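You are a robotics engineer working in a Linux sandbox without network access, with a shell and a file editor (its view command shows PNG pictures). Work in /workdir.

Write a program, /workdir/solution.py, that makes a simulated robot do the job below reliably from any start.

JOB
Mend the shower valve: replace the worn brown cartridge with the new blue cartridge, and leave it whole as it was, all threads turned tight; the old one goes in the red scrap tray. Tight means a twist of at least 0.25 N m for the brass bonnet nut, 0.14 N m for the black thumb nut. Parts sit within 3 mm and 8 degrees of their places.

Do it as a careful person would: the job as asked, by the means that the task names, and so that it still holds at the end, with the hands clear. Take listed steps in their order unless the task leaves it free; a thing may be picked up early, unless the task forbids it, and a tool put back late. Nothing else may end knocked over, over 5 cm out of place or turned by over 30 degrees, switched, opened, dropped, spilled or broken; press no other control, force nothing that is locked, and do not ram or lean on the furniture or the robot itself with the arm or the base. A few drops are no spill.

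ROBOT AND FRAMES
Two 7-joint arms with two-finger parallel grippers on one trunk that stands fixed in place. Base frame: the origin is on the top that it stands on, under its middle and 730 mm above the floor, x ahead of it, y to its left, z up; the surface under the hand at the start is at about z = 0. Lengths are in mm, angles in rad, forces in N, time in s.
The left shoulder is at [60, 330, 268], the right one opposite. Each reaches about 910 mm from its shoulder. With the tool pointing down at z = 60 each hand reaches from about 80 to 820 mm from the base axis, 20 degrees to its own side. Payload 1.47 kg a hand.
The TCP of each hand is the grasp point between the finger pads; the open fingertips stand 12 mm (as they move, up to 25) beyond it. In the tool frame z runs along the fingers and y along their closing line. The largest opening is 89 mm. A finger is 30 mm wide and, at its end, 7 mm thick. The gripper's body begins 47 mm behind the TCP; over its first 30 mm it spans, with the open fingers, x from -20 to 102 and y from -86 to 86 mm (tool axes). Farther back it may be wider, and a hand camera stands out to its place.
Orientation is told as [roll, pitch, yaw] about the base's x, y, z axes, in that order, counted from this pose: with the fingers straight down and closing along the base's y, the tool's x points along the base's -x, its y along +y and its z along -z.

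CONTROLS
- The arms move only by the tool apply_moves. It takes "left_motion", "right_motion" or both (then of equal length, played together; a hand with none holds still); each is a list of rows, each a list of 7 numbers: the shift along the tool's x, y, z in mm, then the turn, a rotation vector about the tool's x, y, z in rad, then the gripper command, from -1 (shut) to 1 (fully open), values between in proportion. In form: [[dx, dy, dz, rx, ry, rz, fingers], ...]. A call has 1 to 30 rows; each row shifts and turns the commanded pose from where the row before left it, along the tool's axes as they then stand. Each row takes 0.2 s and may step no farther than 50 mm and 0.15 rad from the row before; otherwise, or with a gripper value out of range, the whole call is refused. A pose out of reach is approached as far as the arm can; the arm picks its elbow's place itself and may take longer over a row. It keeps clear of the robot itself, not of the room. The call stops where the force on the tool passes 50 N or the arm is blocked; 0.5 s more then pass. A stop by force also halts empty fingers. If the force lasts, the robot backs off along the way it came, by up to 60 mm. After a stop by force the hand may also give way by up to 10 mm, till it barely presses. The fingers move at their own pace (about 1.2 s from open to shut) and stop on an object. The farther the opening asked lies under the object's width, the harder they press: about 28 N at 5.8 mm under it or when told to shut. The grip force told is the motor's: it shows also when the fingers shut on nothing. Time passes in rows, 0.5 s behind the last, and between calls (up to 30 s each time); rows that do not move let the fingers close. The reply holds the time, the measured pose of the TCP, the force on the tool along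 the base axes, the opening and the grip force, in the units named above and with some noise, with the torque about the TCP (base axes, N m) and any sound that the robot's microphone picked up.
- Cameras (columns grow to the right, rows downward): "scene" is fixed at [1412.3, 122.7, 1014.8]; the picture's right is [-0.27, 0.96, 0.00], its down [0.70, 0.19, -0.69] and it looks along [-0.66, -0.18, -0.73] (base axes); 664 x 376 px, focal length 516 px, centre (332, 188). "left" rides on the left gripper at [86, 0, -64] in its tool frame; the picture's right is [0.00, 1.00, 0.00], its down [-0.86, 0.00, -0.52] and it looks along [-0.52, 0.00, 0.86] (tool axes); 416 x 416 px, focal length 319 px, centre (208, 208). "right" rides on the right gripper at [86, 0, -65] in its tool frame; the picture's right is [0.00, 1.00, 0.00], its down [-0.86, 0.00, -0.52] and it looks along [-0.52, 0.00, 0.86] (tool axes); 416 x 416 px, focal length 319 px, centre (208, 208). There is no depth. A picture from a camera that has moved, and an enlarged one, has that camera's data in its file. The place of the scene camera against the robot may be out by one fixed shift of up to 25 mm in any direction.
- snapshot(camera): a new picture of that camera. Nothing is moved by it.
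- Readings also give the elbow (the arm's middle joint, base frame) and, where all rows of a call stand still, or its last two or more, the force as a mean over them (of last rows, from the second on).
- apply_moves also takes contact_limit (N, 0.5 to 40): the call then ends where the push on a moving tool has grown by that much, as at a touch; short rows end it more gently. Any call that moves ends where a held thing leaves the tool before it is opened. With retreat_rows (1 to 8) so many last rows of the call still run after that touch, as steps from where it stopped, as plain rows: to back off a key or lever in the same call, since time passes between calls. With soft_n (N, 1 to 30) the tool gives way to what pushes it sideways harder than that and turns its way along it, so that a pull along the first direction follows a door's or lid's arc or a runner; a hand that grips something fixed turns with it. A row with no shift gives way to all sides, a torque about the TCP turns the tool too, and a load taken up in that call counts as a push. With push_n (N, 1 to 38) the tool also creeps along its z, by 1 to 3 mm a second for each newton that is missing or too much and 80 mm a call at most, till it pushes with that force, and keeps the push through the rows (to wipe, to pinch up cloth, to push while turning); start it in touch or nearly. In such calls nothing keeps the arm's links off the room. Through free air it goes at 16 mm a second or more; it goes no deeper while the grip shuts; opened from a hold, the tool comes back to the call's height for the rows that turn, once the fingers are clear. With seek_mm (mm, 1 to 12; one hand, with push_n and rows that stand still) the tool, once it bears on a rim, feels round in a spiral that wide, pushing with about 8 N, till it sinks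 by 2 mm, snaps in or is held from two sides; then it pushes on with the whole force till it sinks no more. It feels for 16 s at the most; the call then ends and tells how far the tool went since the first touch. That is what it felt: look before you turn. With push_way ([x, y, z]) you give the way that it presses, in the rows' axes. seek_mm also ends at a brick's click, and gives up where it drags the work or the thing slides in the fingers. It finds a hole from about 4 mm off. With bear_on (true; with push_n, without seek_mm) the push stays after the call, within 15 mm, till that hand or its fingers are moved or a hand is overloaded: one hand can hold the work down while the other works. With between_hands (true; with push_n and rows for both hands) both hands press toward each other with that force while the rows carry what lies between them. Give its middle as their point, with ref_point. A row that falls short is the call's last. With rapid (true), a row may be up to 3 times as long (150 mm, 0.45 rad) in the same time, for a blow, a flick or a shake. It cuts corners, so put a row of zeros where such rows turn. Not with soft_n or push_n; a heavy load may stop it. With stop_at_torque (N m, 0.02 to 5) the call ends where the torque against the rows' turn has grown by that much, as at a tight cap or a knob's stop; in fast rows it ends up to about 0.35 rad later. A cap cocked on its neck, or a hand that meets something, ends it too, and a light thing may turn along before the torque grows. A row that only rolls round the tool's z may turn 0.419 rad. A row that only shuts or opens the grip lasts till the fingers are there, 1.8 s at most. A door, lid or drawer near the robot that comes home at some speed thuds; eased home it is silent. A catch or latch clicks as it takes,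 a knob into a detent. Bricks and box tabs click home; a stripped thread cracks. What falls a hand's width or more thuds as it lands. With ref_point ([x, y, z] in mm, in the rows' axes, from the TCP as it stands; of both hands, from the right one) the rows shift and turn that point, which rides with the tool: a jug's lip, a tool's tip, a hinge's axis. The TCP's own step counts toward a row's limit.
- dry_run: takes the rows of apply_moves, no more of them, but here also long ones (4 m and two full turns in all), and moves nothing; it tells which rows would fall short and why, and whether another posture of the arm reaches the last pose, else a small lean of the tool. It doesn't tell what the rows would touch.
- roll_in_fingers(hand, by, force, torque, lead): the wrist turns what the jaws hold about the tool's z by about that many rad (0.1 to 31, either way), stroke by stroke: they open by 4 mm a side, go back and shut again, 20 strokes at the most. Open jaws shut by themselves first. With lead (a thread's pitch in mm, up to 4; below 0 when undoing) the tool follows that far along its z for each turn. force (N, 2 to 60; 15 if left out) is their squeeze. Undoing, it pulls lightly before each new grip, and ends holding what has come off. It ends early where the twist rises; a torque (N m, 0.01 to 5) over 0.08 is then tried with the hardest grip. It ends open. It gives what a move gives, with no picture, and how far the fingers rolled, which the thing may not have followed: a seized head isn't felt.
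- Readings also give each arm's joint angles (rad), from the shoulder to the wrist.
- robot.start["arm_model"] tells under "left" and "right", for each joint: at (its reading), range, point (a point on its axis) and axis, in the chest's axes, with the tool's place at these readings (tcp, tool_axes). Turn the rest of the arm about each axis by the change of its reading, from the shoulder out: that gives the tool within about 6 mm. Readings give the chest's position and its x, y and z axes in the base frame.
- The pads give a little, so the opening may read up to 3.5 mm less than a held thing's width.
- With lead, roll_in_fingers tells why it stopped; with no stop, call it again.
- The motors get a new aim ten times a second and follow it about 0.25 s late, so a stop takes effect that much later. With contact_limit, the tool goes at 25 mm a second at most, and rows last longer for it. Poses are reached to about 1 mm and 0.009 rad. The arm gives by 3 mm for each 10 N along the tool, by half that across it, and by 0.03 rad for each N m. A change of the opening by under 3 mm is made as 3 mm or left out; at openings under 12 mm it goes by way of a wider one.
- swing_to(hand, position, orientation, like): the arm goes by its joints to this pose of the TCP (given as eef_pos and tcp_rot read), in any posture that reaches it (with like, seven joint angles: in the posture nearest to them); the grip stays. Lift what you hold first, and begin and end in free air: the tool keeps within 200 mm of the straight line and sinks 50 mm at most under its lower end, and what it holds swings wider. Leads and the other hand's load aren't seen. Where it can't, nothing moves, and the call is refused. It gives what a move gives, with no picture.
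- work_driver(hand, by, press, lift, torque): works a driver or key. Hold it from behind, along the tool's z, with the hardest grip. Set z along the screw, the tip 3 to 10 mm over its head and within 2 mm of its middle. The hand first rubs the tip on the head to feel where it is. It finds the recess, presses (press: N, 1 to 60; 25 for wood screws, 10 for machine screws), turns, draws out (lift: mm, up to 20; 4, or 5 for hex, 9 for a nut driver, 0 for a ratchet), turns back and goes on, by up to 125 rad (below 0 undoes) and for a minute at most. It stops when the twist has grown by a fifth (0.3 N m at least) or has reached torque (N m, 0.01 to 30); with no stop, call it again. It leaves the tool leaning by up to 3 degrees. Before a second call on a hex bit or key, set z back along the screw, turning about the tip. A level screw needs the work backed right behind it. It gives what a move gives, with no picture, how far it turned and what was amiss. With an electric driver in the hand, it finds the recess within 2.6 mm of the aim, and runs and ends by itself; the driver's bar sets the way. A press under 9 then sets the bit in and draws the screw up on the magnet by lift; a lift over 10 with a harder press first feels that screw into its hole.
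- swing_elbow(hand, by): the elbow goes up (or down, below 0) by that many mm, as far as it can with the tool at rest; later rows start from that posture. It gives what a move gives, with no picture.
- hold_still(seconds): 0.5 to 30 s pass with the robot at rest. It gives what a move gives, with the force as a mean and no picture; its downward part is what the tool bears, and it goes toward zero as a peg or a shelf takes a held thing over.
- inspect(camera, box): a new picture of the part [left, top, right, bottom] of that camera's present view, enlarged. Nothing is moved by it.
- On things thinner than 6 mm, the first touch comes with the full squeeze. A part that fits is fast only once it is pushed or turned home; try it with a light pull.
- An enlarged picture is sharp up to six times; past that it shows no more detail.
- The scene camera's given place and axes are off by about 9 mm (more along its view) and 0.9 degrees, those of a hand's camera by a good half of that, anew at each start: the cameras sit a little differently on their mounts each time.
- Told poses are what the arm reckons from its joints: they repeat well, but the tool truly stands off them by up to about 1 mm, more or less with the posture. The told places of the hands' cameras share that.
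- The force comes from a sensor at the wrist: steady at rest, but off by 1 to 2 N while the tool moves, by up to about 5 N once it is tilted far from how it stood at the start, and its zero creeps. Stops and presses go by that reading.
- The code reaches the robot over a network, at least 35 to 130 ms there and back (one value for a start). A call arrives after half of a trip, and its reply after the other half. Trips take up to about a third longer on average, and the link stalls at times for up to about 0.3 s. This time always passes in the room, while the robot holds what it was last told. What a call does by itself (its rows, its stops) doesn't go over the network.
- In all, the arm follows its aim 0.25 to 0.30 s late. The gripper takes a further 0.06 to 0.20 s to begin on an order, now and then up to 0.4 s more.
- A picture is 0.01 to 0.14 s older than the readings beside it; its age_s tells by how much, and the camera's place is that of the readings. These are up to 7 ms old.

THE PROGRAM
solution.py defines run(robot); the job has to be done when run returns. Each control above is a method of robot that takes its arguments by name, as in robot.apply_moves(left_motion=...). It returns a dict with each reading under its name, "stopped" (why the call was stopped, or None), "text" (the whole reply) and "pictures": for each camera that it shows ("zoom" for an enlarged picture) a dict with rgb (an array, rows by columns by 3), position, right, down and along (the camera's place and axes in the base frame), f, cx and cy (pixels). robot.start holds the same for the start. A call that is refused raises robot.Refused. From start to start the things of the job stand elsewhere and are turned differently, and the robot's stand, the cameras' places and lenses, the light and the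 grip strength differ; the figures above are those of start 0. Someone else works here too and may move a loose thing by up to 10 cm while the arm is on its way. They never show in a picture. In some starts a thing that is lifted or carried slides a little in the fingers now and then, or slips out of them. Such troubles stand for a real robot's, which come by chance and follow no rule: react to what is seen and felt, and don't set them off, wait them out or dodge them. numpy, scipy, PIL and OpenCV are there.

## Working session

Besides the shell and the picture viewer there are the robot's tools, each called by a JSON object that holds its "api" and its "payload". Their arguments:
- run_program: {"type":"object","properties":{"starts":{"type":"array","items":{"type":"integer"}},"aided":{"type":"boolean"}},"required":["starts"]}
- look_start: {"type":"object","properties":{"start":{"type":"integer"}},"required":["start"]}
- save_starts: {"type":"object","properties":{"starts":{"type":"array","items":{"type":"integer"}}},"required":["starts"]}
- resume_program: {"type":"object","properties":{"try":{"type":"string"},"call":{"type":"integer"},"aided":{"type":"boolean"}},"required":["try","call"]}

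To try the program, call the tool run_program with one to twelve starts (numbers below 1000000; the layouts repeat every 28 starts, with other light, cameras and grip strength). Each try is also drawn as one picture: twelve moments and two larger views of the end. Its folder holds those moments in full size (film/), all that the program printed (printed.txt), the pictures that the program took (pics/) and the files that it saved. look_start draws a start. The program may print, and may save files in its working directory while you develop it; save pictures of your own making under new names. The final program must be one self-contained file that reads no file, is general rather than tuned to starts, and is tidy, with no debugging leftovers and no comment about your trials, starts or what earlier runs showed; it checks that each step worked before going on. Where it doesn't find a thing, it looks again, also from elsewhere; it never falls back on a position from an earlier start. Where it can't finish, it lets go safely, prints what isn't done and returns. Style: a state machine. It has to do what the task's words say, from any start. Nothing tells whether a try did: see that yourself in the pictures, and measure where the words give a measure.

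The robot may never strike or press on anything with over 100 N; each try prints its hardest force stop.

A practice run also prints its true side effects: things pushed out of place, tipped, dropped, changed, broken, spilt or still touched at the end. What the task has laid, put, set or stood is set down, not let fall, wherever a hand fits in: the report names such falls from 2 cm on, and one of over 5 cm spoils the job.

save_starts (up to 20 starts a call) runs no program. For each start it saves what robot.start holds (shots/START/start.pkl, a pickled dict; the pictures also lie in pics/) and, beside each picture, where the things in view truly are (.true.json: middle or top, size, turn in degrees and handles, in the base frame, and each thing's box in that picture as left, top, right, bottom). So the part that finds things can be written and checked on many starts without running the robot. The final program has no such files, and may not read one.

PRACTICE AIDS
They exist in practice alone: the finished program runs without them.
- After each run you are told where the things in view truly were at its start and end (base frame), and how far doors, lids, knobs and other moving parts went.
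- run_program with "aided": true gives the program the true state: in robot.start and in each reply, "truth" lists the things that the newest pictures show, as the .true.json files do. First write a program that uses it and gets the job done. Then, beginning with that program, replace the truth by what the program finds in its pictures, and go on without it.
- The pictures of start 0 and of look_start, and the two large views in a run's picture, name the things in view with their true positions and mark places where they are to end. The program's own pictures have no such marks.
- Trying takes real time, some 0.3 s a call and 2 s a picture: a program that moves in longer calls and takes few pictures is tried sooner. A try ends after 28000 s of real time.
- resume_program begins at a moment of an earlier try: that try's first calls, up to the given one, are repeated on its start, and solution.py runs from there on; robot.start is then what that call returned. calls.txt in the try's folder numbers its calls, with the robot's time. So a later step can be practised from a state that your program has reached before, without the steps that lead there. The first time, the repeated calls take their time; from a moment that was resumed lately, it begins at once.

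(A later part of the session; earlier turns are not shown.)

```bash
cd /workdir && wc -l src/*.py && cat src/00_head.py src/10_geom.py src/20_shape.py src/25_things.py
```

```text
   16 src/00_head.py
  109 src/10_geom.py
  158 src/20_shape.py
   88 src/25_things.py
  284 src/30_view.py
  152 src/40_arm.py
  108 src/50_bench.py
  137 src/55_guess.py
  300 src/60_look.py
  410 src/70_hand.py
  209 src/80_job.py
 1971 total
"""Mends the shower valve with the right arm and its hand camera.

Every thing is a small solid model. Colour says roughly where it is; fitting the model's edges
to the pictures says exactly where. The same models keep the hand clear of what stands about.
The job itself is the state machine in class Job. Lengths are in mm, angles in rad, forces in N.
"""
import copy
import re
from functools import cached_property, lru_cache
from itertools import count, islice, product

import cv2
import numpy as np
from scipy.optimize import least_squares
from scipy.spatial.transform import Rotation

# ---------------------------------------------------------------- geometry

X, Y, Z = np.eye(3)
DOWN = np.diag([-1.0, 1.0, -1.0])       # tool axes at roll = pitch = yaw = 0
DEGREE = np.pi / 180


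def vec(*values):
    return np.array(values, float)


def unit(v):
    return v / (np.linalg.norm(v, axis=-1, keepdims=True) + 1e-12)


def norm(v):
    return float(np.linalg.norm(v))


def rot(axis_angle):
    return cv2.Rodrigues(np.array(axis_angle, float))[0]


def rotvec(R):
    return Rotation.from_matrix(R).as_rotvec()


def wrap(angle):
    return (angle + np.pi) % (2 * np.pi) - np.pi


def bearing(v):
    return float(np.arctan2(v[1], v[0]))


def heading(angle):
    return vec(np.cos(angle), np.sin(angle), 0)


def flat(v):
    return vec(v[0], v[1], 0)


def around(count):
    return np.arange(count) * 2 * np.pi / count


def shifts(farthest, step):
    """A grid of level shifts, the shortest first."""
    steps = np.arange(-farthest, farthest + 1, step)
    return sorted((vec(x, y, 0) for x in steps for y in steps), key=norm)


def angle_between(a, b):
    return float(np.arctan2(norm(np.cross(a, b)), np.dot(a, b)))


def swing(a, b):
    """The least rotation that takes direction a to direction b."""
    axis = np.cross(a, b)
    if norm(axis) < 1e-9:
        axis = np.cross(a, X if abs(a[0]) < 0.9 else Y)
    return rot(unit(axis) * angle_between(a, b))


def hand_axes(side, lean=0.0):
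    """Tool axes with the camera toward bearing `side`; `lean` tips the fingers that way."""
    return rot(heading(side - np.pi / 2) * lean) @ rot(Z * (side + np.pi)) @ DOWN


class Pose:
    """A place and three axes. Calling it maps its own points to the outer frame."""

    def __init__(self, p, R=None):
        self.p = np.array(p, float)
        self.R = np.eye(3) if R is None else np.array(R, float)

    def __call__(self, points):
        return np.asarray(points, float) @ self.R.T + self.p

    def __mul__(self, other):
        return Pose(self(other.p), self.R @ other.R)

    def local(self, points):
        return (np.asarray(points, float) - self.p) @ self.R

    def inverse(self):
        return Pose(-self.p @ self.R, self.R.T)

    def shifted(self, shift):
        return Pose(self.p + shift, self.R)

    def raised_to(self, z):
        return self.shifted(Z * max(0.0, z - self.p[2]))

    def nudged(self, twist, pivot=(0, 0, 0)):
        """Shifted by twist[:3] and turned by twist[3:] about one of its own points."""
        R = rot(twist[3:]) @ self.R
        return Pose(self(pivot) + twist[:3] - R @ pivot, R)

    @property
    def axis(self):
        return self.R[:, 2]

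    @property
    def tilt(self):
        return angle_between(self.axis, Z)


# ---------------------------------------------------------------- shapes

class Shape:
    """A rigid thing made of round walls and boxes, with the edges that a camera sees on it.

    walls: (x, y, low z, high z, low radius, high radius, bore radius)
    boxes: (low corner, high corner)
    rims:  (x, y, z, radius)
    lines: (one end, other end)
    """

    def __init__(self, walls=(), boxes=(), rims=(), lines=()):
        self.walls, self.boxes = list(walls), [(vec(*a), vec(*b)) for a, b in boxes]
        self.rims, self.lines = list(rims), [(vec(*a), vec(*b)) for a, b in lines]

    def __add__(self, other):
        return Shape(self.walls + other.walls, self.boxes + other.boxes,
                     self.rims + other.rims, self.lines + other.lines)

    def at(self, x, y, z):
        d = vec(x, y, z)
        return Shape([(w[0] + x, w[1] + y, w[2] + z, w[3] + z, *w[4:]) for w in self.walls],
                     [(a + d, b + d) for a, b in self.boxes],
                     [(r[0] + x, r[1] + y, r[2] + z, r[3]) for r in self.rims],
                     [(a + d, b + d) for a, b in self.lines])

    @cached_property
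    def hulls(self):
        """The corner points of each wall and each box."""
        ring = np.array([heading(a) for a in around(16)])
        corners = np.array(list(np.ndindex(2, 2, 2)))
        return ([np.vstack([ring * r0 + (x, y, z0), ring * r1 + (x, y, z1)])
                 for x, y, z0, z1, r0, r1, _ in self.walls]
                + [low + corners * (high - low) for low, high in self.boxes])

    @cached_property
    def corners(self):
        return np.vstack(self.hulls)

    @cached_property
    def middle(self):
        return (self.corners.min(0) + self.corners.max(0)) / 2

    @cached_property
    def radius(self):
        return float(np.linalg.norm(self.corners - self.middle, axis=1).max())

    @cached_property
    def bulk(self):
        """Points that fill the shape closely."""
        low, high = self.corners.min(0), self.corners.max(0)
        points = high - 0.1 - 1.7 * np.indices(np.ceil((high - low) / 1.7).astype(int)).reshape(3, -1).T
        return points[self.distance(points) < 0]

    def skin(self, spacing):
        """Points all over the surface."""
        points = []
        for x, y, z0, z1, r0, r1, _ in self.walls:
            ring = np.array([heading(a) for a in around(max(6, int(6.3 * r0 / spacing)))])
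            for t in np.linspace(0, 1, 2 + int((z1 - z0) / spacing)):
                points.append(ring * (r0 + t * (r1 - r0)) + (x, y, z0 + t * (z1 - z0)))
        for low, high in self.boxes:
            counts = 2 + ((high - low) // spacing).astype(int)
            grid = np.array(list(np.ndindex(*counts))) / (counts - 1)
            points.append(low + grid[((grid == 0) | (grid == 1)).any(1)] * (high - low))
        return np.vstack(points)

    def distance(self, points):
        """How far each point lies outside at least; below zero inside."""
        x, y, z = np.moveaxis(points, -1, 0)
        nearest = np.full(x.shape, np.inf)
        for cx, cy, z0, z1, r0, r1, bore in self.walls:
            r = np.hypot(x - cx, y - cy)
            beside = r - (r0 if r0 == r1 else np.interp(z, (z0, z1), (r0, r1)))
            if bore:
                beside = np.maximum(beside, bore - r)
            nearest = np.minimum(nearest, np.maximum(beside, np.maximum(z0 - z, z - z1)))
        for low, high in self.boxes:
            nearest = np.minimum(nearest, np.maximum(low - points, points - high).max(-1))
        return nearest

    def hides(self, points, eye, grown=0.0):
        """Which points cannot be seen from the eye because this shape is in the way."""
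        steps = np.r_[0.6:6:0.6, 6:40:1.5, 40:130:2.5][:, None]
        return (self.distance(points[:, None] + steps * unit(eye - points)[:, None]) < grown).any(1)

    def outline(self, eye, spacing):
        """Points on the edges that the eye sees, and the edges' directions there."""
        points, ways, lines = [], [], list(self.lines)
        for x, y, z, r in self.rims:
            a = around(max(6, int(2 * np.pi * r / spacing)))
            points.append(np.c_[x + r * np.cos(a), y + r * np.sin(a), z + 0 * a])
            ways.append(np.c_[-np.sin(a), np.cos(a), 0 * a])
        for x, y, z0, z1, r0, r1, _ in self.walls:
            to_eye = eye - (x, y, z0)
            cosine = (r0 + (r1 - r0) / (z1 - z0) * to_eye[2]) / (norm(to_eye[:2]) + 1e-9)
            for side in (-1, 1) if abs(cosine) < 1 else ():
                out = heading(bearing(to_eye) + side * np.arccos(cosine))
                lines.append((vec(x, y, z0) + r0 * out, vec(x, y, z1) + r1 * out))
        for a, b in lines:
            count = max(1, int(norm(np.cross(b - a, unit(eye - a))) / spacing))
            points.append(a + np.outer((np.arange(count) + 0.5) / count, b - a))
            ways.append(np.tile(unit(b - a), (count, 1)))
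        points, ways = np.vstack(points), np.vstack(ways)
        seen = ~self.hides(points, eye, -0.15)
        return points[seen], ways[seen]


def turned_part(*walls, rims=()):
    """A round part from its walls (low z, high z, low radius, high radius, bore radius)."""
    edges = {(z, r) for z0, z1, r0, r1, _ in walls for z, r in ((z0, r0), (z1, r1))}
    return Shape([(0, 0, *w) for w in walls], rims=[(0, 0, *e) for e in sorted(edges | set(rims))])


def rectangle(half_x, half_y, z):
    corners = [(half_x * a, half_y * b, z) for a, b in ((1, 1), (-1, 1), (-1, -1), (1, -1))]
    return list(zip(corners, corners[1:] + corners[:1]))


def slab(half_x, half_y, low, high):
    return Shape(boxes=[((-half_x, -half_y, low), (half_x, half_y, high))],
                 lines=rectangle(half_x, half_y, high))


# ---------------------------------------------------------------- the hand

WIDE_OPEN = 89.0
PALM = Shape(boxes=[((20, -24, -100), (102, 24, -47)), ((-20, -30, -77), (20, 30, -47)),
                    ((-38, -55, -160), (38, 55, -77))])
WRIST = turned_part((-297, -268, 97, 126, 0), (-268, -226, 126, 126, 0), (-226, -197, 126, 97, 0),
                    (-197, -160, 50, 50, 0))        # whichever way it is bent


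def finger_reach(gap):
    """How far the fingertips stand beyond the TCP at this opening."""
    return float(np.interp(gap, [0, 10, 25, 35, 50, 70, 89], [24.8, 25.4, 25.3, 24.9, 23.3, 18.8, 12.5]))


@lru_cache(None)
def fingers(gap):
    """The fingers and their links in the tool frame."""
    tip, boxes = finger_reach(gap), []
    for side in (-1, 1):
        for half, y0, y1, z0, z1 in ((15, 0, 7, -38, 0), (12, 6, 14, -45, -15), (15, 4, 22, -54, -38),
                                     (15, 8, 41, -85, -52)):
            y = sorted((side * (gap / 2 + y0), side * (gap / 2 + y1)))
            boxes.append(((-half, y[0], tip + z0), (half, y[1], tip + z1)))
    return Shape(boxes=boxes)


@lru_cache(None)
def hand_points(gap):
    """Points all over the hand in the tool frame, and how much room each needs to spare."""
    groups = ((fingers(gap).skin(10), 0), (PALM.skin(14), 5), (WRIST.skin(20), 8))
    return (np.vstack([points for points, _ in groups]),
            np.concatenate([np.full(len(points), spare) for points, spare in groups]))


# ---------------------------------------------------------------- the things of the job

BOARD_TOP = 12.0
CARTRIDGE_SEAT = 59.5

STUD = turned_part((121, 135, 3, 3, 0), (135, 136, 3, 2, 0))
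POST = turned_part((75, 118, 6, 6, 0)) + STUD
POSTS = POST.at(60, 0, 0) + POST.at(-60, 0, 0)
NECK = turned_part((50, 84, 23, 23, 15.5), (84, 99.5, 19, 19, 15.5), rims=[(99.5, 15.5)])
PIPES = Shape(boxes=[((-96, -11, 52), (-22, 11, 76)), ((22, -11, 52), (96, 11, 76))])
VALVE = slab(100, 65, BOARD_TOP, 50) + NECK + PIPES + POSTS

BARREL = turned_part((1.5, 49.5, 14, 14, 0), rims=[(10.5, 14), (28, 14)])
STEM = turned_part((49.5, 91.5, 5, 5, 0), (91.5, 95, 5, 4, 0))
CARTRIDGE = BARREL + STEM + Shape(walls=[(0, 0, 0, 1.5, 12.5, 14, 0)])
BONNET = Shape(walls=[(0, 0, 0, 22, 25, 25, 19.3), (0, 0, 21.5, 26, 25, 25, 7.25)],
               rims=[(0, 0, z, r) for z, r in ((0, 25), (0, 20.2), (21.5, 8.2), (26, 25), (26, 7.25))])
PLATE = (slab(80, 55, 0, 3) + turned_part((3, 17, 20, 20, 8.6), rims=[(17, 8.6)])
         + Shape(rims=[(60, 0, 3, 4), (-60, 0, 3, 4)]))
NUT = turned_part((0, 4, 8, 8, 3.25), (4, 14, 12.5, 12.5, 3.25), rims=[(14, 3.25), (0, 3.25)])
KNOB = turned_part((0, 6.1, 15.8, 22, 0), (6.1, 28, 22, 22, 0), (28, 33.2, 22, 16.7, 0),
                   rims=[(33.4, 8), (0, 6.1)])

BOARD = slab(420, 170, 0, BOARD_TOP).at(0, -50, 0)       # in the valve's frame
TRAY_FLOOR = 4.0
TRAY = Shape(boxes=[((-65, -50, 0), (65, 50, TRAY_FLOOR)),
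                    ((-65, -50, 0), (-60, 50, 30)), ((60, -50, 0), (65, 50, 30)),
                    ((-65, -50, 0), (65, -45, 30)), ((-65, 45, 0), (65, 50, 30))],
             lines=rectangle(65, 50, 30) + rectangle(60, 45, 30))
SHEET = slab(210, 148.5, -2, 0).at(0, 148.5, 0)          # from the middle of its lower edge
BEHIND_SHEET = Shape(boxes=[((-210, 0, -40), (210, 297, 0))])


class Thing:
    """Something on the bench. `paints` pairs each colour with the piece that shows it."""

    def __init__(self, name, shape, paints=(), solid=None):
        self.name, self.shape, self.paints = name, shape, paints
        self.solid = solid or shape
        self.pose = None

    @property
    def place(self):
        return self.pose(self.shape.middle)


class Thread:
    """A thread's pitch, how far a part travels along it, and the torque to tighten it with."""

    def __init__(self, pitch, travel, twist):
        self.pitch, self.travel, self.twist = pitch, travel, twist
        self.angle = 2 * np.pi * travel / pitch

    def advance(self, angle):
        return self.pitch * angle / (2 * np.pi)


class Part(Thing):
    """A part of the valve, with its own z along its axis and its origin at its foot.

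    seat:    where its foot is on the valve
    grip:    the TCP's height over its foot when it is held along its axis
    waists:  (height, width) of the places where it can be pinched; the first goes with `grip`
    guide:   the piece of the valve that it slips over or into, in the valve's frame
    """

    def __init__(self, name, shape, paints, seat, grip, waists, guide, thread=None):
        super().__init__(name, shape, paints)
        self.seat, self.grip, self.waists, self.guide, self.thread = vec(*seat), grip, waists, guide, thread
        self.width = waists[0][1]
        self.height = shape.corners[:, 2].max()
        self.mouth = guide.corners[:, 2].max()
        self.round = not shape.boxes
        self.skin = shape.skin(8)
        foot = shape.corners[shape.corners[:, 2] == 0]
        self.steady = np.arctan2(foot[:, 1].max(), self.height / 2) / 2     # a tilt that it rights itself from
        self.seated = True


def cartridge(name, paints):
    return Part(name, CARTRIDGE, paints, (0, 0, CARTRIDGE_SEAT), 77.5, [(72, 10), (28, 28)], NECK)


def thumb_nut(x):
    return Part("black thumb nut", NUT, [("black", NUT)], (x, 0, 121), 31, [(9, 25), (7, 25)], STUD.at(x, 0, 0),
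                Thread(1.0, 6.0, 0.23))
```

```bash
cd /workdir && cat src/30_view.py src/40_arm.py
```

```text
# ---------------------------------------------------------------- pictures

def ramp(values, off, on):
    return np.clip((values - off) / (on - off), 0, 1)


# How surely a pixel has each colour, from how much warmer, greener and lighter it is than the board.
COLOURS = {
    "blue": lambda warm, green, light: ramp(warm, -0.68, -1.02),
    "red": lambda warm, green, light: ramp(green, -0.2, -0.35),
    "brass": lambda warm, green, light: ramp(warm, 0.12, 0.3) * ramp(green, 0.05, 0.14),
    "brown": lambda warm, green, light: ((0.4 * ramp(warm, -0.6, -0.3) + 0.6 * ramp(warm, 0.04, 0.12))
                                         * ramp(green, -0.3, -0.2)),
    "grey": lambda warm, green, light: ramp(warm, -0.12, -0.28) * ramp(warm, -1.0, -0.8),
    "black": lambda warm, green, light: ramp(warm, -0.1, -0.25) * ramp(warm, -1.0, -0.8) * ramp(light, 0.0, -0.25),
    "pale": lambda warm, green, light: ramp(warm, -0.12, -0.28) * ramp(warm, -1.0, -0.8) * ramp(light, -0.8, -0.4),
    "white": lambda warm, green, light: ramp(warm, -0.12, -0.28) * ramp(light, 0.1, 0.4),
    "paper": lambda warm, green, light: 0.25 + 0.75 * ramp(warm, -0.08, -0.22) * ramp(light, -0.3, 0.0),
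    "wood": lambda warm, green, light: ramp(np.abs(warm), 0.2, 0.1) * ramp(np.abs(green), 0.12, 0.06),
}


class Eye:
    """What has been learnt about the hand camera: its true seat, and how the board looks to it."""

    def __init__(self, picture, tool):
        axes = np.array([picture[k] for k in ("right", "down", "along")], float).T
        self.mount = self.told_mount = tool.inverse() * Pose(picture["position"], rot(rotvec(axes)))
        self.f, self.centre = picture["f"], vec(picture["cx"], picture["cy"])
        self.wood = vec(135, 105, 72)


class View:
    """One picture of the hand camera. `load` is the shape and pose of what the fingers held."""

    def __init__(self, picture, eye, tool, gap, load=None):
        self.rgb = np.asarray(picture["rgb"], np.float32)
        self.f, self.centre = picture["f"], vec(picture["cx"], picture["cy"]) - 0.5
        self.eye, self.tool, self.gap, self.load = eye, tool, round(gap), load
        self.kept = {}

    def keep(self, key, make):
        if key not in self.kept:
            self.kept[key] = make()

    def halved(self):
        view = copy.copy(self)
        view.rgb, view.f, view.centre, view.kept = cv2.pyrDown(self.rgb), self.f / 2, self.centre / 2, {}
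        return view

    def shrunk(self, point, scale):
        """The view with no less than that many pixels per mm at the point, if it has more."""
        if self.scale(point) < 2 * scale or len(self.rgb) < 100:
            return self
        return self.keep("halved", self.halved).shrunk(point, scale)

    @property
    def camera(self):
        return self.tool * self.eye.mount

    def pixel(self, points, camera=None):
        q = (camera or self.camera).local(points)
        return self.centre + self.f * q[..., :2] / np.maximum(q[..., 2:], 10.0)

    def ray(self, pixel):
        return unit(self.camera.R @ vec(*(pixel - self.centre) / self.f, 1))

    def at_height(self, pixel, z):
        ray, eye = self.ray(pixel), self.camera.p
        return eye + ray * (z - eye[2]) / min(ray[2], -1e-3)

    def scale(self, point):
        """Pixels per mm at that point."""
        return self.f / max(norm(point - self.camera.p), 10.0)

    def silhouette(self, shape, pose):
        mask = np.zeros(self.rgb.shape[:2], np.uint8)
        camera = self.camera
        for hull in shape.hulls:
            corners = np.round(8 * self.pixel(pose(hull), camera)).astype(np.int32)
            cv2.fillConvexPoly(mask, cv2.convexHull(corners), 1, shift=3)
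        return mask

    def shadow_of(self, solids, grown=2):
        """The pixels that these shapes cover, and a few more round them."""
        mask = np.zeros(self.rgb.shape[:2], np.uint8)
        for shape, pose in solids:
            mask |= self.silhouette(shape, pose)
        return cv2.dilate(mask, np.ones((2 * grown + 1, 2 * grown + 1), np.uint8)) > 0

    @property
    def behind_load(self):
        return self.keep("load", lambda: self.shadow_of([self.load] if self.load else []))

    @property
    def behind_hand(self):
        return self.keep("hand", lambda: self.shadow_of([(fingers(self.gap), self.tool)]) | self.behind_load)

    def shows(self, points):
        """Which points are in the picture, and behind neither the fingers nor their load."""
        pixels = np.round(self.pixel(points)).astype(int)
        inside = np.clip(pixels, 2, np.array(self.rgb.shape[1::-1]) - 3)
        seen = (pixels == inside).all(1) & ~self.behind_load[inside[:, 1], inside[:, 0]]
        doubtful = seen & self.behind_hand[inside[:, 1], inside[:, 0]]
        eye, points = self.tool.local(self.camera.p), self.tool.local(points[doubtful])
        near = eye + (points - eye) * np.minimum(1, 150 / np.linalg.norm(points - eye, axis=1))[:, None]
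        seen[doubtful] = ~fingers(self.gap).hides(near, eye, 0.8)
        return seen

    def colour(self, name):
        """How surely each pixel has that colour. "dark" is much darker than what lies round it."""
        def make():
            r, g, b = np.log((cv2.GaussianBlur(self.rgb, (0, 0), 0.7) + 6) / (self.eye.wood + 6)).transpose(2, 0, 1)
            light = ((r + g + b) / 3).astype(np.float32)
            if name == "dark":
                return ramp(cv2.morphologyEx(light, cv2.MORPH_BLACKHAT, np.ones((41, 41), np.uint8)), 0.35, 0.75)
            return COLOURS[name](r - b, g - (r + b) / 2, light).astype(np.float32)
        return self.keep(name, make)

    def blobs(self, name):
        """The middles and areas of the patches of that colour."""
        mask = (self.colour(name) > 0.5) & ~self.behind_hand
        mask = cv2.morphologyEx(mask.astype(np.uint8), cv2.MORPH_OPEN, np.ones((3, 3), np.uint8))
        _, _, stats, middles = cv2.connectedComponentsWithStats(mask)
        return list(zip(middles[1:], stats[1:, cv2.CC_STAT_AREA]))

    @staticmethod
    def sample(image, pixels):
        grid = np.ascontiguousarray(pixels.reshape(-1, 2), np.float32)
        count = len(grid)
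        grid = np.vstack([grid, np.zeros((256 - count % 256, 2), np.float32)]).reshape(-1, 256, 2)
        values = cv2.remap(image, grid, None, cv2.INTER_LINEAR, borderMode=cv2.BORDER_REPLICATE)
        return values.reshape(grid.size // 2, -1)[:count].reshape(pixels.shape[:-1] + image.shape[2:])

    @property
    def tones(self):
        return self.keep("tones", lambda: cv2.GaussianBlur(16 * np.sqrt(self.rgb + 4), (0, 0), 0.8))

    def ridges(self):
        """For eight directions, how surely an edge faces that way at or next to each pixel."""
        dx, dy = (cv2.Sobel(self.tones, -1, *order) / 8 for order in ((1, 0), (0, 1)))
        whole = (dx ** 2 + dy ** 2).mean(-1) + 1e-6
        squares = [((dx * np.cos(a) + dy * np.sin(a)) ** 2).mean(-1) for a in around(16)[:8]]
        return np.array([cv2.dilate((s / whole) ** 3 * s / (s + 16), np.ones((3, 3), np.uint8)) for s in squares])

    def edges_of(self, shape, pose):
        """The shape's edge points in sight (own frame), their pixels and the edges' normals."""
        points, ways = shape.outline(pose.local(self.camera.p), 3 / self.scale(pose(shape.middle)))
        seen = self.shows(pose(points))
        points, ways = points[seen], ways[seen]
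        pixels = self.pixel(pose(points))
        along = unit(self.pixel(pose(points + 0.1 * ways)) - pixels)
        return points, pixels, along[:, ::-1] * (1, -1)


# ---------------------------------------------------------------- fitting shapes to pictures

WAYS = np.eye(6)                        # a fit may shift along x, y, z and turn about them
SLIDE, RISE, SHIFT = WAYS[:2], WAYS[2:3], WAYS[:3]
SLIDE_AND_TURN, SHIFT_AND_TURN = WAYS[[0, 1, 5]], WAYS[[0, 1, 2, 5]]


class Edges:
    """Where a picture shows a shape's edges, looked for within `reach` mm of where they should be."""

    def __init__(self, view, shape, pose, reach):
        place = pose(shape.middle)
        self.view = view = view.shrunk(place, 3 / reach)
        self.window = window = max(2.0, reach * view.scale(place))
        self.points, pixels, self.normals = view.edges_of(shape, pose)
        offsets = 0.5 * np.arange(-round(2 * window) - 2, round(2 * window) + 3)
        across = pixels[:, None] + offsets[:, None] * self.normals[:, None]
        along = self.normals[:, None, ::-1] * (1, -1)
        profile = sum(view.sample(view.tones, across + k * along) for k in (-1, 0, 1)) / 3
        slope = np.sqrt(((profile[:, 2:] - profile[:, :-2]) ** 2).mean(-1))
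        left, middle, right, offsets = slope[:, :-2], slope[:, 1:-1], slope[:, 2:], offsets[2:-2]
        merit = np.sqrt(middle) * ((middle >= left) & (middle >= right)) / (1 + (offsets / window) ** 2)
        row, best = np.arange(len(pixels)), merit.argmax(1)
        a, b, c = left[row, best], middle[row, best], right[row, best]
        self.offsets = offsets[best] + 0.25 * np.clip((a - c) / np.minimum(a - 2 * b + c, -1e-6), -1, 1)
        self.found = (self.normals * pixels).sum(1) + self.offsets
        self.clear = np.where(merit[row, best] > 0, b ** 2 / (b ** 2 + 9), 0)

    def misses(self, pose, camera=None):
        pixels = self.view.pixel(pose(self.points), camera)
        return self.clear * ((self.normals * pixels).sum(1) - self.found) / self.window


def narrowing(reach, least=0.4):
    return np.geomspace(reach, least, 2 + int(np.log(reach / least) / 0.55))


def solve(misses, count):
    return least_squares(misses, np.zeros(count), loss="cauchy", f_scale=0.25, max_nfev=12).x


def fit(shape, pose, views, ways=SLIDE, reach=4.0):
    """Moves the pose in the given ways till the shape's edges lie on those in the pictures."""
    ways = ways / vec(1, 1, 1, *[shape.radius] * 3)
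    for window in narrowing(reach):
        edges = [Edges(view, shape, pose, window) for view in views]

        def misses(x):
            moved = pose.nudged(x @ ways, shape.middle)
            return np.concatenate([e.misses(moved) for e in edges] + [0.1 * x / window])

        pose = pose.nudged(solve(misses, len(ways)) @ ways, shape.middle)
    return pose


def fit_mount(shape, pose, views, eye, reach):
    """Fits the shape's place on its level and the camera's true seat to several pictures."""
    steps = vec(1, 1, 0.01, 1, 1, 1, 0.005, 0.005, 0.005)
    for window in narrowing(reach):
        edges = [Edges(view, shape, pose, window) for view in views]

        def unpack(x):
            return pose.nudged((x * steps)[:3] @ SLIDE_AND_TURN), eye.mount.nudged((x * steps)[3:])

        def misses(x):
            moved, mount = unpack(x)
            return np.concatenate([e.misses(moved, e.view.tool * mount) for e in edges] + [0.1 * x / window])

        pose, eye.mount = unpack(solve(misses, 9))
    return pose


def agreement(shape, pose, views, reach=1.6):
    """The share of the shape's edges that the pictures show where the pose puts them."""
    edges = [Edges(view, shape, pose, reach) for view in views]
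    good = sum((e.clear / (1 + (e.offsets / max(1.0, 0.35 * e.window)) ** 4)).sum() for e in edges)
    return good / max(20, sum(len(e.points) for e in edges))


def best_fit(shape, starts, views, ways, reach, enough=0.75):
    """The best of the fits from several starting poses, and its agreement."""
    best = (None, -1.0)
    for start in starts:
        pose = fit(shape, start, views, ways, reach)
        best = max(best, (pose, agreement(shape, pose, views)), key=lambda found: found[1])
        if best[1] > enough:
            break
    return best


class Paintwork:
    """Scores poses of a thing by how its pieces cover their colours in some pictures."""

    def __init__(self, thing, place, views, known=()):
        self.shape, self.maps = thing.shape, []
        for view in views:
            view = view.shrunk(place, 18 / thing.shape.radius)
            in_sight = ~view.behind_hand & ~view.shadow_of(known, 0)
            for name, piece in thing.paints:
                self.maps.append((view, piece, ((2 * view.colour(name) - 1) * in_sight).astype(np.float32),
                                  in_sight.astype(np.uint8)))

    def score(self, pose):
        return sum(float(worth[view.silhouette(piece, pose) > 0].sum()) for view, piece, worth, _ in self.maps)

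    def share(self, pose):
        """From -1, where the thing's outline holds none of its colours, to 1."""
        area = sum(int((view.silhouette(piece, pose) & in_sight).sum()) for view, piece, _, in_sight in self.maps)
        return self.score(pose) / max(area, 20)

    def climb(self, pose, ways, step):
        """The best pose that ever shorter steps lead to."""
        ways = ways / vec(1, 1, 1, *[self.shape.radius] * 3)
        best = self.score(pose)
        for _ in range(60):
            before = best
            for way in np.vstack([ways, -ways]):
                trial = pose.nudged(way * step, self.shape.middle)
                score = self.score(trial)
                if score > best:
                    best, pose = score, trial
            if best == before:
                step /= 2
                if step < self.shape.radius / 60:
                    break
        return pose


# ---------------------------------------------------------------- the arm

class Setback(Exception):
    """A step has not worked; the message says how."""


class Dropped(Setback):
    """What the fingers held has slipped out."""


def attitude(pose):
    """A tool pose's lean from straight down (a rotation vector) and its camera's bearing."""
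    lean = swing(-Z, pose.axis)
    return rotvec(lean), bearing(lean.T @ pose.R[:, 0])


def line(start, goal, step=45.0, roll=None):
    """Poses a row apart from start to goal. `roll` says which way round the camera goes."""
    (lean0, side0), (lean1, side1) = attitude(start), attitude(goal)
    roll = wrap(side1 - side0) if roll is None else roll
    count = int(np.ceil(max(norm(goal.p - start.p) / step, (abs(roll) + norm(lean1 - lean0)) / 0.14, 1)))
    return [Pose(start.p + t * (goal.p - start.p), rot(lean0 + t * (lean1 - lean0)) @ hand_axes(side0 + t * roll))
            for t in np.arange(1, count + 1) / count]


class Arm:
    """One arm: its readings, the pose it was last sent to, and moves made of rows."""

    WRIST_LENGTH, WRIST_OFFSET, FOREARM_RADIUS, SPAN = 247.0, 76.0, 52.0, 648.0
    SURE_ROLL, MOST_ROLL = 2.45, 2.95

    def __init__(self, robot, side):
        self.robot, self.side = robot, side
        self.shoulder = vec(*robot.start["chest position"]) + robot.start["arm_model"][side]["point"][0]
        self.held_width = None
        self.read(robot.start)
        self.aim, self.opening, self.idle_force = self.pose, self.gap, self.reading

    def read(self, reply):
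        self.text, side = reply["text"], self.side
        turn = Rotation.from_euler("xyz", reply[side + "_tcp_rot"]).as_matrix()
        self.pose = Pose(reply[side + "_eef_pos"], turn @ DOWN)
        self.reading = vec(*reply[side + "_wrist_force"])
        self.gap, self.joints = reply[side + "_finger_gap"], reply[side + "_joint angles"]
        whole = not reply["stopped"] and "out of reach" not in self.text
        if not whole:
            self.aim = self.pose
        if self.held_width and (self.gap < self.held_width - 6 or "left the tool" in self.text):
            self.held_width = None
            raise Dropped("it slipped out of the fingers")
        return whole

    @property
    def force(self):
        return self.reading - self.idle_force

    def azimuth(self, point):
        return bearing(point - self.shoulder)

    def roll_of(self, pose):
        """How far the camera is turned from pointing away from the shoulder."""
        return wrap(attitude(pose)[1] - self.azimuth(pose((0, 0, -self.WRIST_LENGTH))))

    def roll_to(self, goal):
        """The turn of the camera that leads to the goal without passing the last joint's stop."""
        now = wrap(self.roll_of(self.aim) + self.joints[6]) - self.joints[6]
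        rough = self.roll_of(goal) - now
        return rough + wrap(attitude(goal)[1] - attitude(self.aim)[1] - rough)

    def reaches(self, pose, spare=6.0, roll=SURE_ROLL):
        wrist = pose((0, 0, -self.WRIST_LENGTH)) - self.shoulder
        span = np.hypot(wrist @ pose.axis, norm(np.cross(wrist, pose.axis)) - self.WRIST_OFFSET)
        return span < self.SPAN - spare and norm(wrist[:2]) > 220 and abs(self.roll_of(pose)) < roll

    def forearm(self, pose):
        """Points along the lowest line that the forearm may take with the tool at this pose."""
        wrist = pose((0, 0, -self.WRIST_LENGTH))
        inward = self.shoulder - wrist
        joint = wrist + self.WRIST_OFFSET * unit(inward - pose.axis * (inward @ pose.axis))
        return joint + np.outer(np.arange(0, 250, 10), unit(self.shoulder - joint))

    def rows(self, path):
        grip = float(np.clip(2 * self.opening / WIDE_OPEN - 1, -1, 1))
        return [[*map(float, a.local(b.p)), *map(float, rotvec(a.R.T @ b.R)), grip]
                for a, b in zip([self.aim] + path, path)]

    def could_follow(self, path):
        rows = self.rows(path[::-int(np.ceil(len(path) / 30))][::-1])
        return "would fall short" not in self.robot.dry_run(**{self.side + "_motion": rows})["text"]

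    def play(self, path, **options):
        """Sends the tool through the poses, a row each. Tells whether nothing stopped it."""
        for first in range(0, len(path), 30):
            rows = self.rows(path[first:first + 30])
            self.aim = path[first:first + 30][-1]
            if not self.read(self.robot.apply_moves(**{self.side + "_motion": rows}, **options)):
                return False
        return True

    def fly(self, path):
        """A move through free air."""
        goal = path[-1]
        if not self.play(path):
            raise Setback("the arm did not get where it was sent")
        self.idle_force = self.reading
        if norm(self.pose.p - goal.p) > 1.3 or norm(rotvec(self.pose.R.T @ goal.R)) > 0.013:
            self.aim = self.pose
            self.play(line(self.aim, goal))

    def feel(self, goal, limit=4.0):
        """A slow move that ends at a touch. Tells whether it went all the way."""
        return self.play(line(self.aim, goal, 4.0), contact_limit=limit)

    def lean_on(self, depth):
        """One short step down, or up, that also gives way to any sideways force."""
        sideways = flat(self.force)
        self.play([self.aim.shifted(0.25 * sideways * (norm(sideways) > 1) - Z * depth)])

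    def relax(self):
        """Takes the strain out of the arm: the tool then neither pushes nor pulls."""
        if norm(self.force) > 6:
            self.play([self.pose])
        for _ in range(4):
            if norm(self.force) < 2.5:
                break
            self.play([self.aim.shifted(self.force * (0.2, 0.2, 0.45))])
        self.aim = self.pose

    def swing_to(self, goal, like):
        orientation = Rotation.from_matrix(goal.R @ DOWN).as_euler("xyz")
        self.read(self.robot.swing_to(hand=self.side, position=goal.p.tolist(), orientation=orientation.tolist(),
                                      like=like))
        self.aim = self.pose

    def set_fingers(self, opening):
        self.held_width, self.opening = None, opening
        self.play([self.aim])

    def roll_in_fingers(self, **how):
        """Gives the angle that the fingers rolled."""
        self.held_width = None
        self.read(self.robot.roll_in_fingers(hand=self.side, **how))
        self.aim, self.opening = self.pose, self.gap
        rolled = re.search(r"fingers rolled: (\S+)", self.text)
        return abs(float(rolled.group(1))) if rolled else 0.0

    def picture(self, box=None):
        if box is None:
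            return self.robot.snapshot(camera=self.side)["pictures"][self.side]
        return self.robot.inspect(camera=self.side, box=box)["pictures"]["zoom"]
```

```bash
cd /workdir && cat src/50_bench.py src/55_guess.py
```

```text
# ---------------------------------------------------------------- the bench

class Bench:
    """All the things, where they are known to be, and the room between them."""

    GRID = np.mgrid[-415:416:5.0, -215:116:5.0, BOARD_TOP:BOARD_TOP + 1][..., 0].transpose(1, 2, 0)

    def __init__(self):
        self.board, self.bare = Thing("board", BOARD), None
        self.valve = Thing("valve", VALVE, [("brass", NECK + PIPES + POSTS)])
        self.leaflet = Thing("leaflet", SHEET, [("paper", SHEET)], BEHIND_SHEET)
        self.tray = Thing("red scrap tray", TRAY, [("red", TRAY)])
        self.knob = Part("knob", KNOB, [("pale", KNOB)], (0, 0, 139), 29, [(17, 44)],
                         STEM.at(0, 0, CARTRIDGE_SEAT))
        self.nuts = [thumb_nut(-60), thumb_nut(60)]
        self.plate = Part("cover plate", PLATE, [("grey", PLATE)], (0, 0, 118), 30, [(11, 40)], POSTS)
        self.bonnet = Part("brass bonnet nut", BONNET, [("brass", BONNET)], (0, 0, 88), 34, [(13, 50)],
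                           NECK, Thread(1.5, 4.5, 0.35))
        self.old = cartridge("worn cartridge", [("brass", STEM), ("brown", BARREL)])
        self.new = cartridge("new cartridge", [("blue", BARREL), ("brass", STEM)])
        self.new.seated = False
        self.parts = [self.knob, *self.nuts, self.plate, self.bonnet, self.old, self.new]
        self.face = sum((part.shape.at(*part.seat) for part in (self.plate, *self.nuts, self.knob)), Shape())

    def known(self, but=()):
        things = [self.valve, self.leaflet, self.tray, *self.parts]
        return [thing for thing in things if thing.pose is not None and thing not in but]

    def assembly(self):
        """The valve's shape with all that is on it."""
        return sum((part.shape.at(*part.seat) for part in self.parts if part.seated), VALVE)

    def seat_of(self, part):
        return self.valve.pose * Pose(part.seat)

    def put_valve(self, pose):
        self.valve.pose = pose
        for part in self.parts:
            if part.seated:
                part.pose = self.seat_of(part)

    def over_floor(self, points):
        """The heights of points over the board or, beside it, over the table."""
        if self.board.pose is None:
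            return points[:, 2] - BOARD_TOP
        return np.minimum(points[:, 2], BOARD.distance(self.board.pose.local(points)))

    def among_things(self, points, but=(), enough=40.0):
        """How far each point is from the nearest thing, if that is less than enough."""
        room = np.full(len(points), enough)
        for thing in self.known(but):
            local = thing.pose.local(points)
            near = np.linalg.norm(local - thing.solid.middle, axis=1) < thing.solid.radius + enough
            if near.any():
                room[near] = np.minimum(room[near], thing.solid.distance(local[near]))
        return room

    def room(self, tool, gap, load=None, but=()):
        """The least room round the hand and its load (a part and its pose in the tool)."""
        points, spare = hand_points(round(gap))
        points = tool(points)
        room = (self.among_things(points, but, 55.0) - spare).min()
        if load:
            room = min(room, self.among_things((tool * load[1])(load[0].skin), but).min())
        return room

    def headroom(self, tool, gap):
        """The least room under the hand."""
        points, spare = hand_points(round(gap))
        return (self.over_floor(tool(points)) - spare).min()

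    def from_board_edge(self, points):
        """How far inside the board's edge each point lies, seen from above."""
        low, high = BOARD.boxes[0]
        local = self.board.pose.local(points)
        return np.minimum(local - low, high - local)[..., :2].min(-1)

    def in_sight(self, eye, point, clear, but=()):
        """Whether nothing stands between the eye and a ball of that radius round the point."""
        steps = np.arange(clear, norm(eye - point), 3.0)[:, None]
        return self.among_things(point + steps * unit(eye - point), but).min() > 1

    def painted(self, colour, but=()):
        """The shapes and poses of the known things that show this colour."""
        alike = {"black": ("black", "blue"), "grey": ("grey", "pale", "black"),
                 "pale": ("grey", "pale")}.get(colour, (colour,))
        return [(piece, thing.pose) for thing in self.known(but) for name, piece in thing.paints
                if name in alike or thing is self.leaflet]

    def map_bare_wood(self, views):
        """Notes for each spot of the board how far round it the pictures show nothing but wood."""
        bare = np.zeros(self.GRID.shape[:2], bool)
        for view in views:
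            grey = view.tones.mean(-1)
            busy = np.hypot(cv2.Sobel(grey, -1, 1, 0), cv2.Sobel(grey, -1, 0, 1)) > 40
            plain = (view.colour("wood") > 0.5) & ~busy & ~view.behind_hand
            plain &= ~view.shadow_of([(thing.solid, thing.pose) for thing in self.known()])
            plain[[0, -1]] = plain[:, [0, -1]] = False
            bare |= view.sample(plain.astype(np.float32), view.pixel(self.board.pose(self.GRID))) > 0.5
        bare[[0, -1]] = bare[:, [0, -1]] = False
        self.bare = 5 * cv2.distanceTransform(bare.astype(np.uint8), cv2.DIST_L2, 5)

    def bare_round(self, points):
        """How far the board is bare round the spots under these points."""
        cells = np.round((self.board.pose.local(points) - self.GRID[0, 0])[:, :2] / 5).astype(int)
        return self.bare[tuple(np.clip(cells, 0, np.array(self.bare.shape) - 1).T)]


# ---------------------------------------------------------------- finding a part however it lies

class Relief:
    """How high the board and the things on it stand, spot by spot."""

    CELL, CORNER, SIZE = 2.5, vec(-100, -900), (560, 640)

    def __init__(self, things):
        self.heights = np.zeros(self.SIZE, np.float32)
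        for thing in things:
            points = thing.pose(thing.shape.bulk)
            np.maximum.at(self.heights, self.cells(points), points[:, 2])
        self.heights = cv2.erode(self.heights, np.ones((3, 3), np.uint8))

    def cells(self, points):
        cells = np.clip((points[..., :2] - self.CORNER) / self.CELL, 0, np.subtract(self.SIZE, 1)).astype(int)
        return cells[..., 0], cells[..., 1]

    def rest(self, spots, offsets):
        """The spots, each raised or lowered till the lowest of the points round it just bears."""
        heights = self.heights[self.cells(spots[:, None] + offsets)]
        return np.c_[spots[:, :2], (heights - offsets[:, 2]).max(1)]


class Guesser:
    """Tries a part in all the ways it may have come to rest, to see which the pictures show."""

    UNSEEN = 0.3                        # the likeness of a point that a picture doesn't show
    TILTS = ((0, 1), (20, 8), (45, 12), (68, 16), (90, 30), (112, 16), (135, 12), (160, 8), (180, 1))
    PLATE_TILTS = ((0, 1), (20, 8), (45, 8), (70, 8), (180, 1))

    def __init__(self, bench, part, views):
        self.bench, self.part, self.views = bench, part, views
        self.step = part.shape.radius / 7
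        self.relief = Relief([bench.board, *bench.known([part, bench.leaflet])])
        self.turns = [rot(heading(way) * tilt * DEGREE) @ bench.valve.pose.R @ rot(Z * spin)
                      for tilt, ways in (self.TILTS if part.round else self.PLATE_TILTS) for way in around(ways)
                      for spin in ([0] if part.round else around(24)[:12])]
        self.inside = [(name, piece.middle + 0.75 * (piece.skin(piece.radius / 2) - piece.middle))
                       for name, piece in part.paints]

    def look_up(self, view, name, points, *layers):
        """What one of the view's maps holds at the points."""
        def make():
            maps = view.ridges() if name == "ridges" else view.colour(name).copy()
            maps[..., view.behind_hand] = maps[..., [0, -1]] = maps[..., [0, -1], :] = self.UNSEEN
            return maps

        pixels = np.clip(np.round(view.pixel(points)), 0, np.array(view.rgb.shape[1::-1]) - 1).astype(int)
        return view.keep(("map", name), make)[(*layers, pixels[..., 1], pixels[..., 0])]

    def likeness(self, R, middles, views):
        """How well the pictures show the part's edges and colours with its middle at each place."""
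        shape, scores = self.part.shape, []
        pose = Pose(middles.mean(0) - R @ shape.middle, R)
        for view in views:
            points, ways = shape.outline(pose.local(view.camera.p), 1.5 * self.step)
            along = view.pixel(pose(points + ways)) - view.pixel(pose(points))
            facing = np.round(np.arctan2(-along[:, 0], along[:, 1]) * 8 / np.pi).astype(int) % 8
            edges = self.look_up(view, "ridges", middles[:, None] + (points - shape.middle) @ R.T, facing)
            colours = [self.look_up(view, name, middles[:, None] + (inside - shape.middle) @ R.T).mean(1)
                       for name, inside in self.inside]
            scores.append(0.7 * edges.mean(1) + 0.3 * np.mean(colours, axis=0))
        return np.mean(scores, axis=0)

    def spots(self, centre, reach):
        """The spots round the centre that have the part's colour at or next to them."""
        bench, (name, _) = self.bench, self.part.paints[0]
        spots = np.mgrid[-reach:reach:self.step, -reach:reach:self.step, :1].reshape(3, -1).T + flat(centre)
        along, across, _ = bench.board.pose.local(spots).T
        aside, _, before = bench.leaflet.pose.local(spots + self.part.shape.radius * Z).T
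        spots = spots[(np.abs(along) < 520) & (-270 < across) & (across < 400) & ((np.abs(aside) > 210) | (before > 0))]
        coloured = np.zeros(len(spots))
        for shift in shifts(1, 1):
            near = self.relief.rest(spots + 3 * self.step * shift, vec((0, 0, -10)))
            coloured = np.maximum(coloured, np.mean([self.look_up(view, name, near) for view in self.views], axis=0))
        return spots[coloured > 0.42]

    def on_guide(self, R, centre, reach):
        """The places of the part's middle if it hangs on its guide or on the cartridge's stem."""
        seat = self.bench.seat_of(self.part).p
        if R[2, 2] < 0.9 or norm(flat(seat - centre)) > reach + 10:
            return np.zeros((0, 3))
        return seat + R @ self.part.shape.middle + np.outer(np.arange(0, 158 - seat[2], 2), Z)

    def guesses(self, centre, reach):
        """Poses within reach of the centre with their likenesses, the likeliest first."""
        shape, found = self.part.shape, []
        spots = self.spots(centre, reach)
        tiles = np.round((spots - flat(centre)) / 260)
        views = [view.shrunk(centre, 1.3 / self.step) for view in self.views]
        for R in self.turns:
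            offsets = (shape.skin(3 * self.step) - shape.middle) @ R.T
            groups = [self.relief.rest(spots[(tiles == tile).all(1)], offsets) for tile in np.unique(tiles, axis=0)]
            for middles in filter(len, groups + [self.on_guide(R, centre, reach)]):
                scores = self.likeness(R, middles, views)
                for _ in range(min(3, len(middles))):
                    best = middles[scores.argmax()]
                    found.append((scores.max(), Pose(best - R @ shape.middle, R)))
                    scores[np.linalg.norm(middles - best, axis=1) < shape.radius] = 0
        return sorted(found, key=lambda guess: -guess[0])

    def places(self, centre, reach):
        """The likeliest places of the part's middle, well apart from each other."""
        shape, places = self.part.shape, []
        for score, pose in self.guesses(centre, reach):
            if score > 0.3 and all(norm(pose(shape.middle) - other) > shape.radius + 10 for other in places):
                places.append(pose(shape.middle))
        return places

    def recognise(self, centre, reach):
        """The part's exact pose from close pictures, or None."""
        part, shape, views = self.part, self.part.shape, self.views
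        paint = Paintwork(part, centre, views)
        found, tried = [], []
        for _, guess in self.guesses(centre, reach)[:8]:
            pose = fit(shape, guess, views, WAYS, 1.5 * self.step)
            if any(np.abs(pose(shape.middle) + 20 * pose.axis - other).max() < 1 for other in tried):
                continue
            tried.append(pose(shape.middle) + 20 * pose.axis)
            flipped = pose.nudged(np.r_[0, 0, 0, np.pi * pose.R[:, 0]], shape.middle)
            for free in (pose, fit(shape, flipped, views, WAYS, 3)):
                excess = round(free.tilt / (np.pi / 2)) * np.pi / 2 - free.tilt
                square = free.nudged(np.r_[0, 0, 0, unit(np.cross(Z, free.axis)) * excess], shape.middle)
                for trial, favour in ((free, 1.0), (fit(shape, square, views, SHIFT_AND_TURN, 2), 1.15)):
                    if agreement(shape, trial, views) > 0.4 and paint.share(trial) > -0.2 and self.is_possible(trial):
                        edges = sum(len(view.edges_of(shape, trial)[0]) for view in views)
                        found.append((favour * (agreement(shape, trial, views, 1.0) - 0.3) * np.sqrt(edges), trial))
        return max(found, key=lambda item: item[0], default=(0, None))[1]

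    def is_possible(self, pose):
        """Whether the part can be there: not in the board, and not where something else is."""
        bench, part = self.bench, self.part
        overlap = bench.among_things(pose(part.shape.bulk[::7]), [part]) < -1
        return bench.over_floor(pose(part.skin)).min() > -3 and overlap.mean() < 0.15
```

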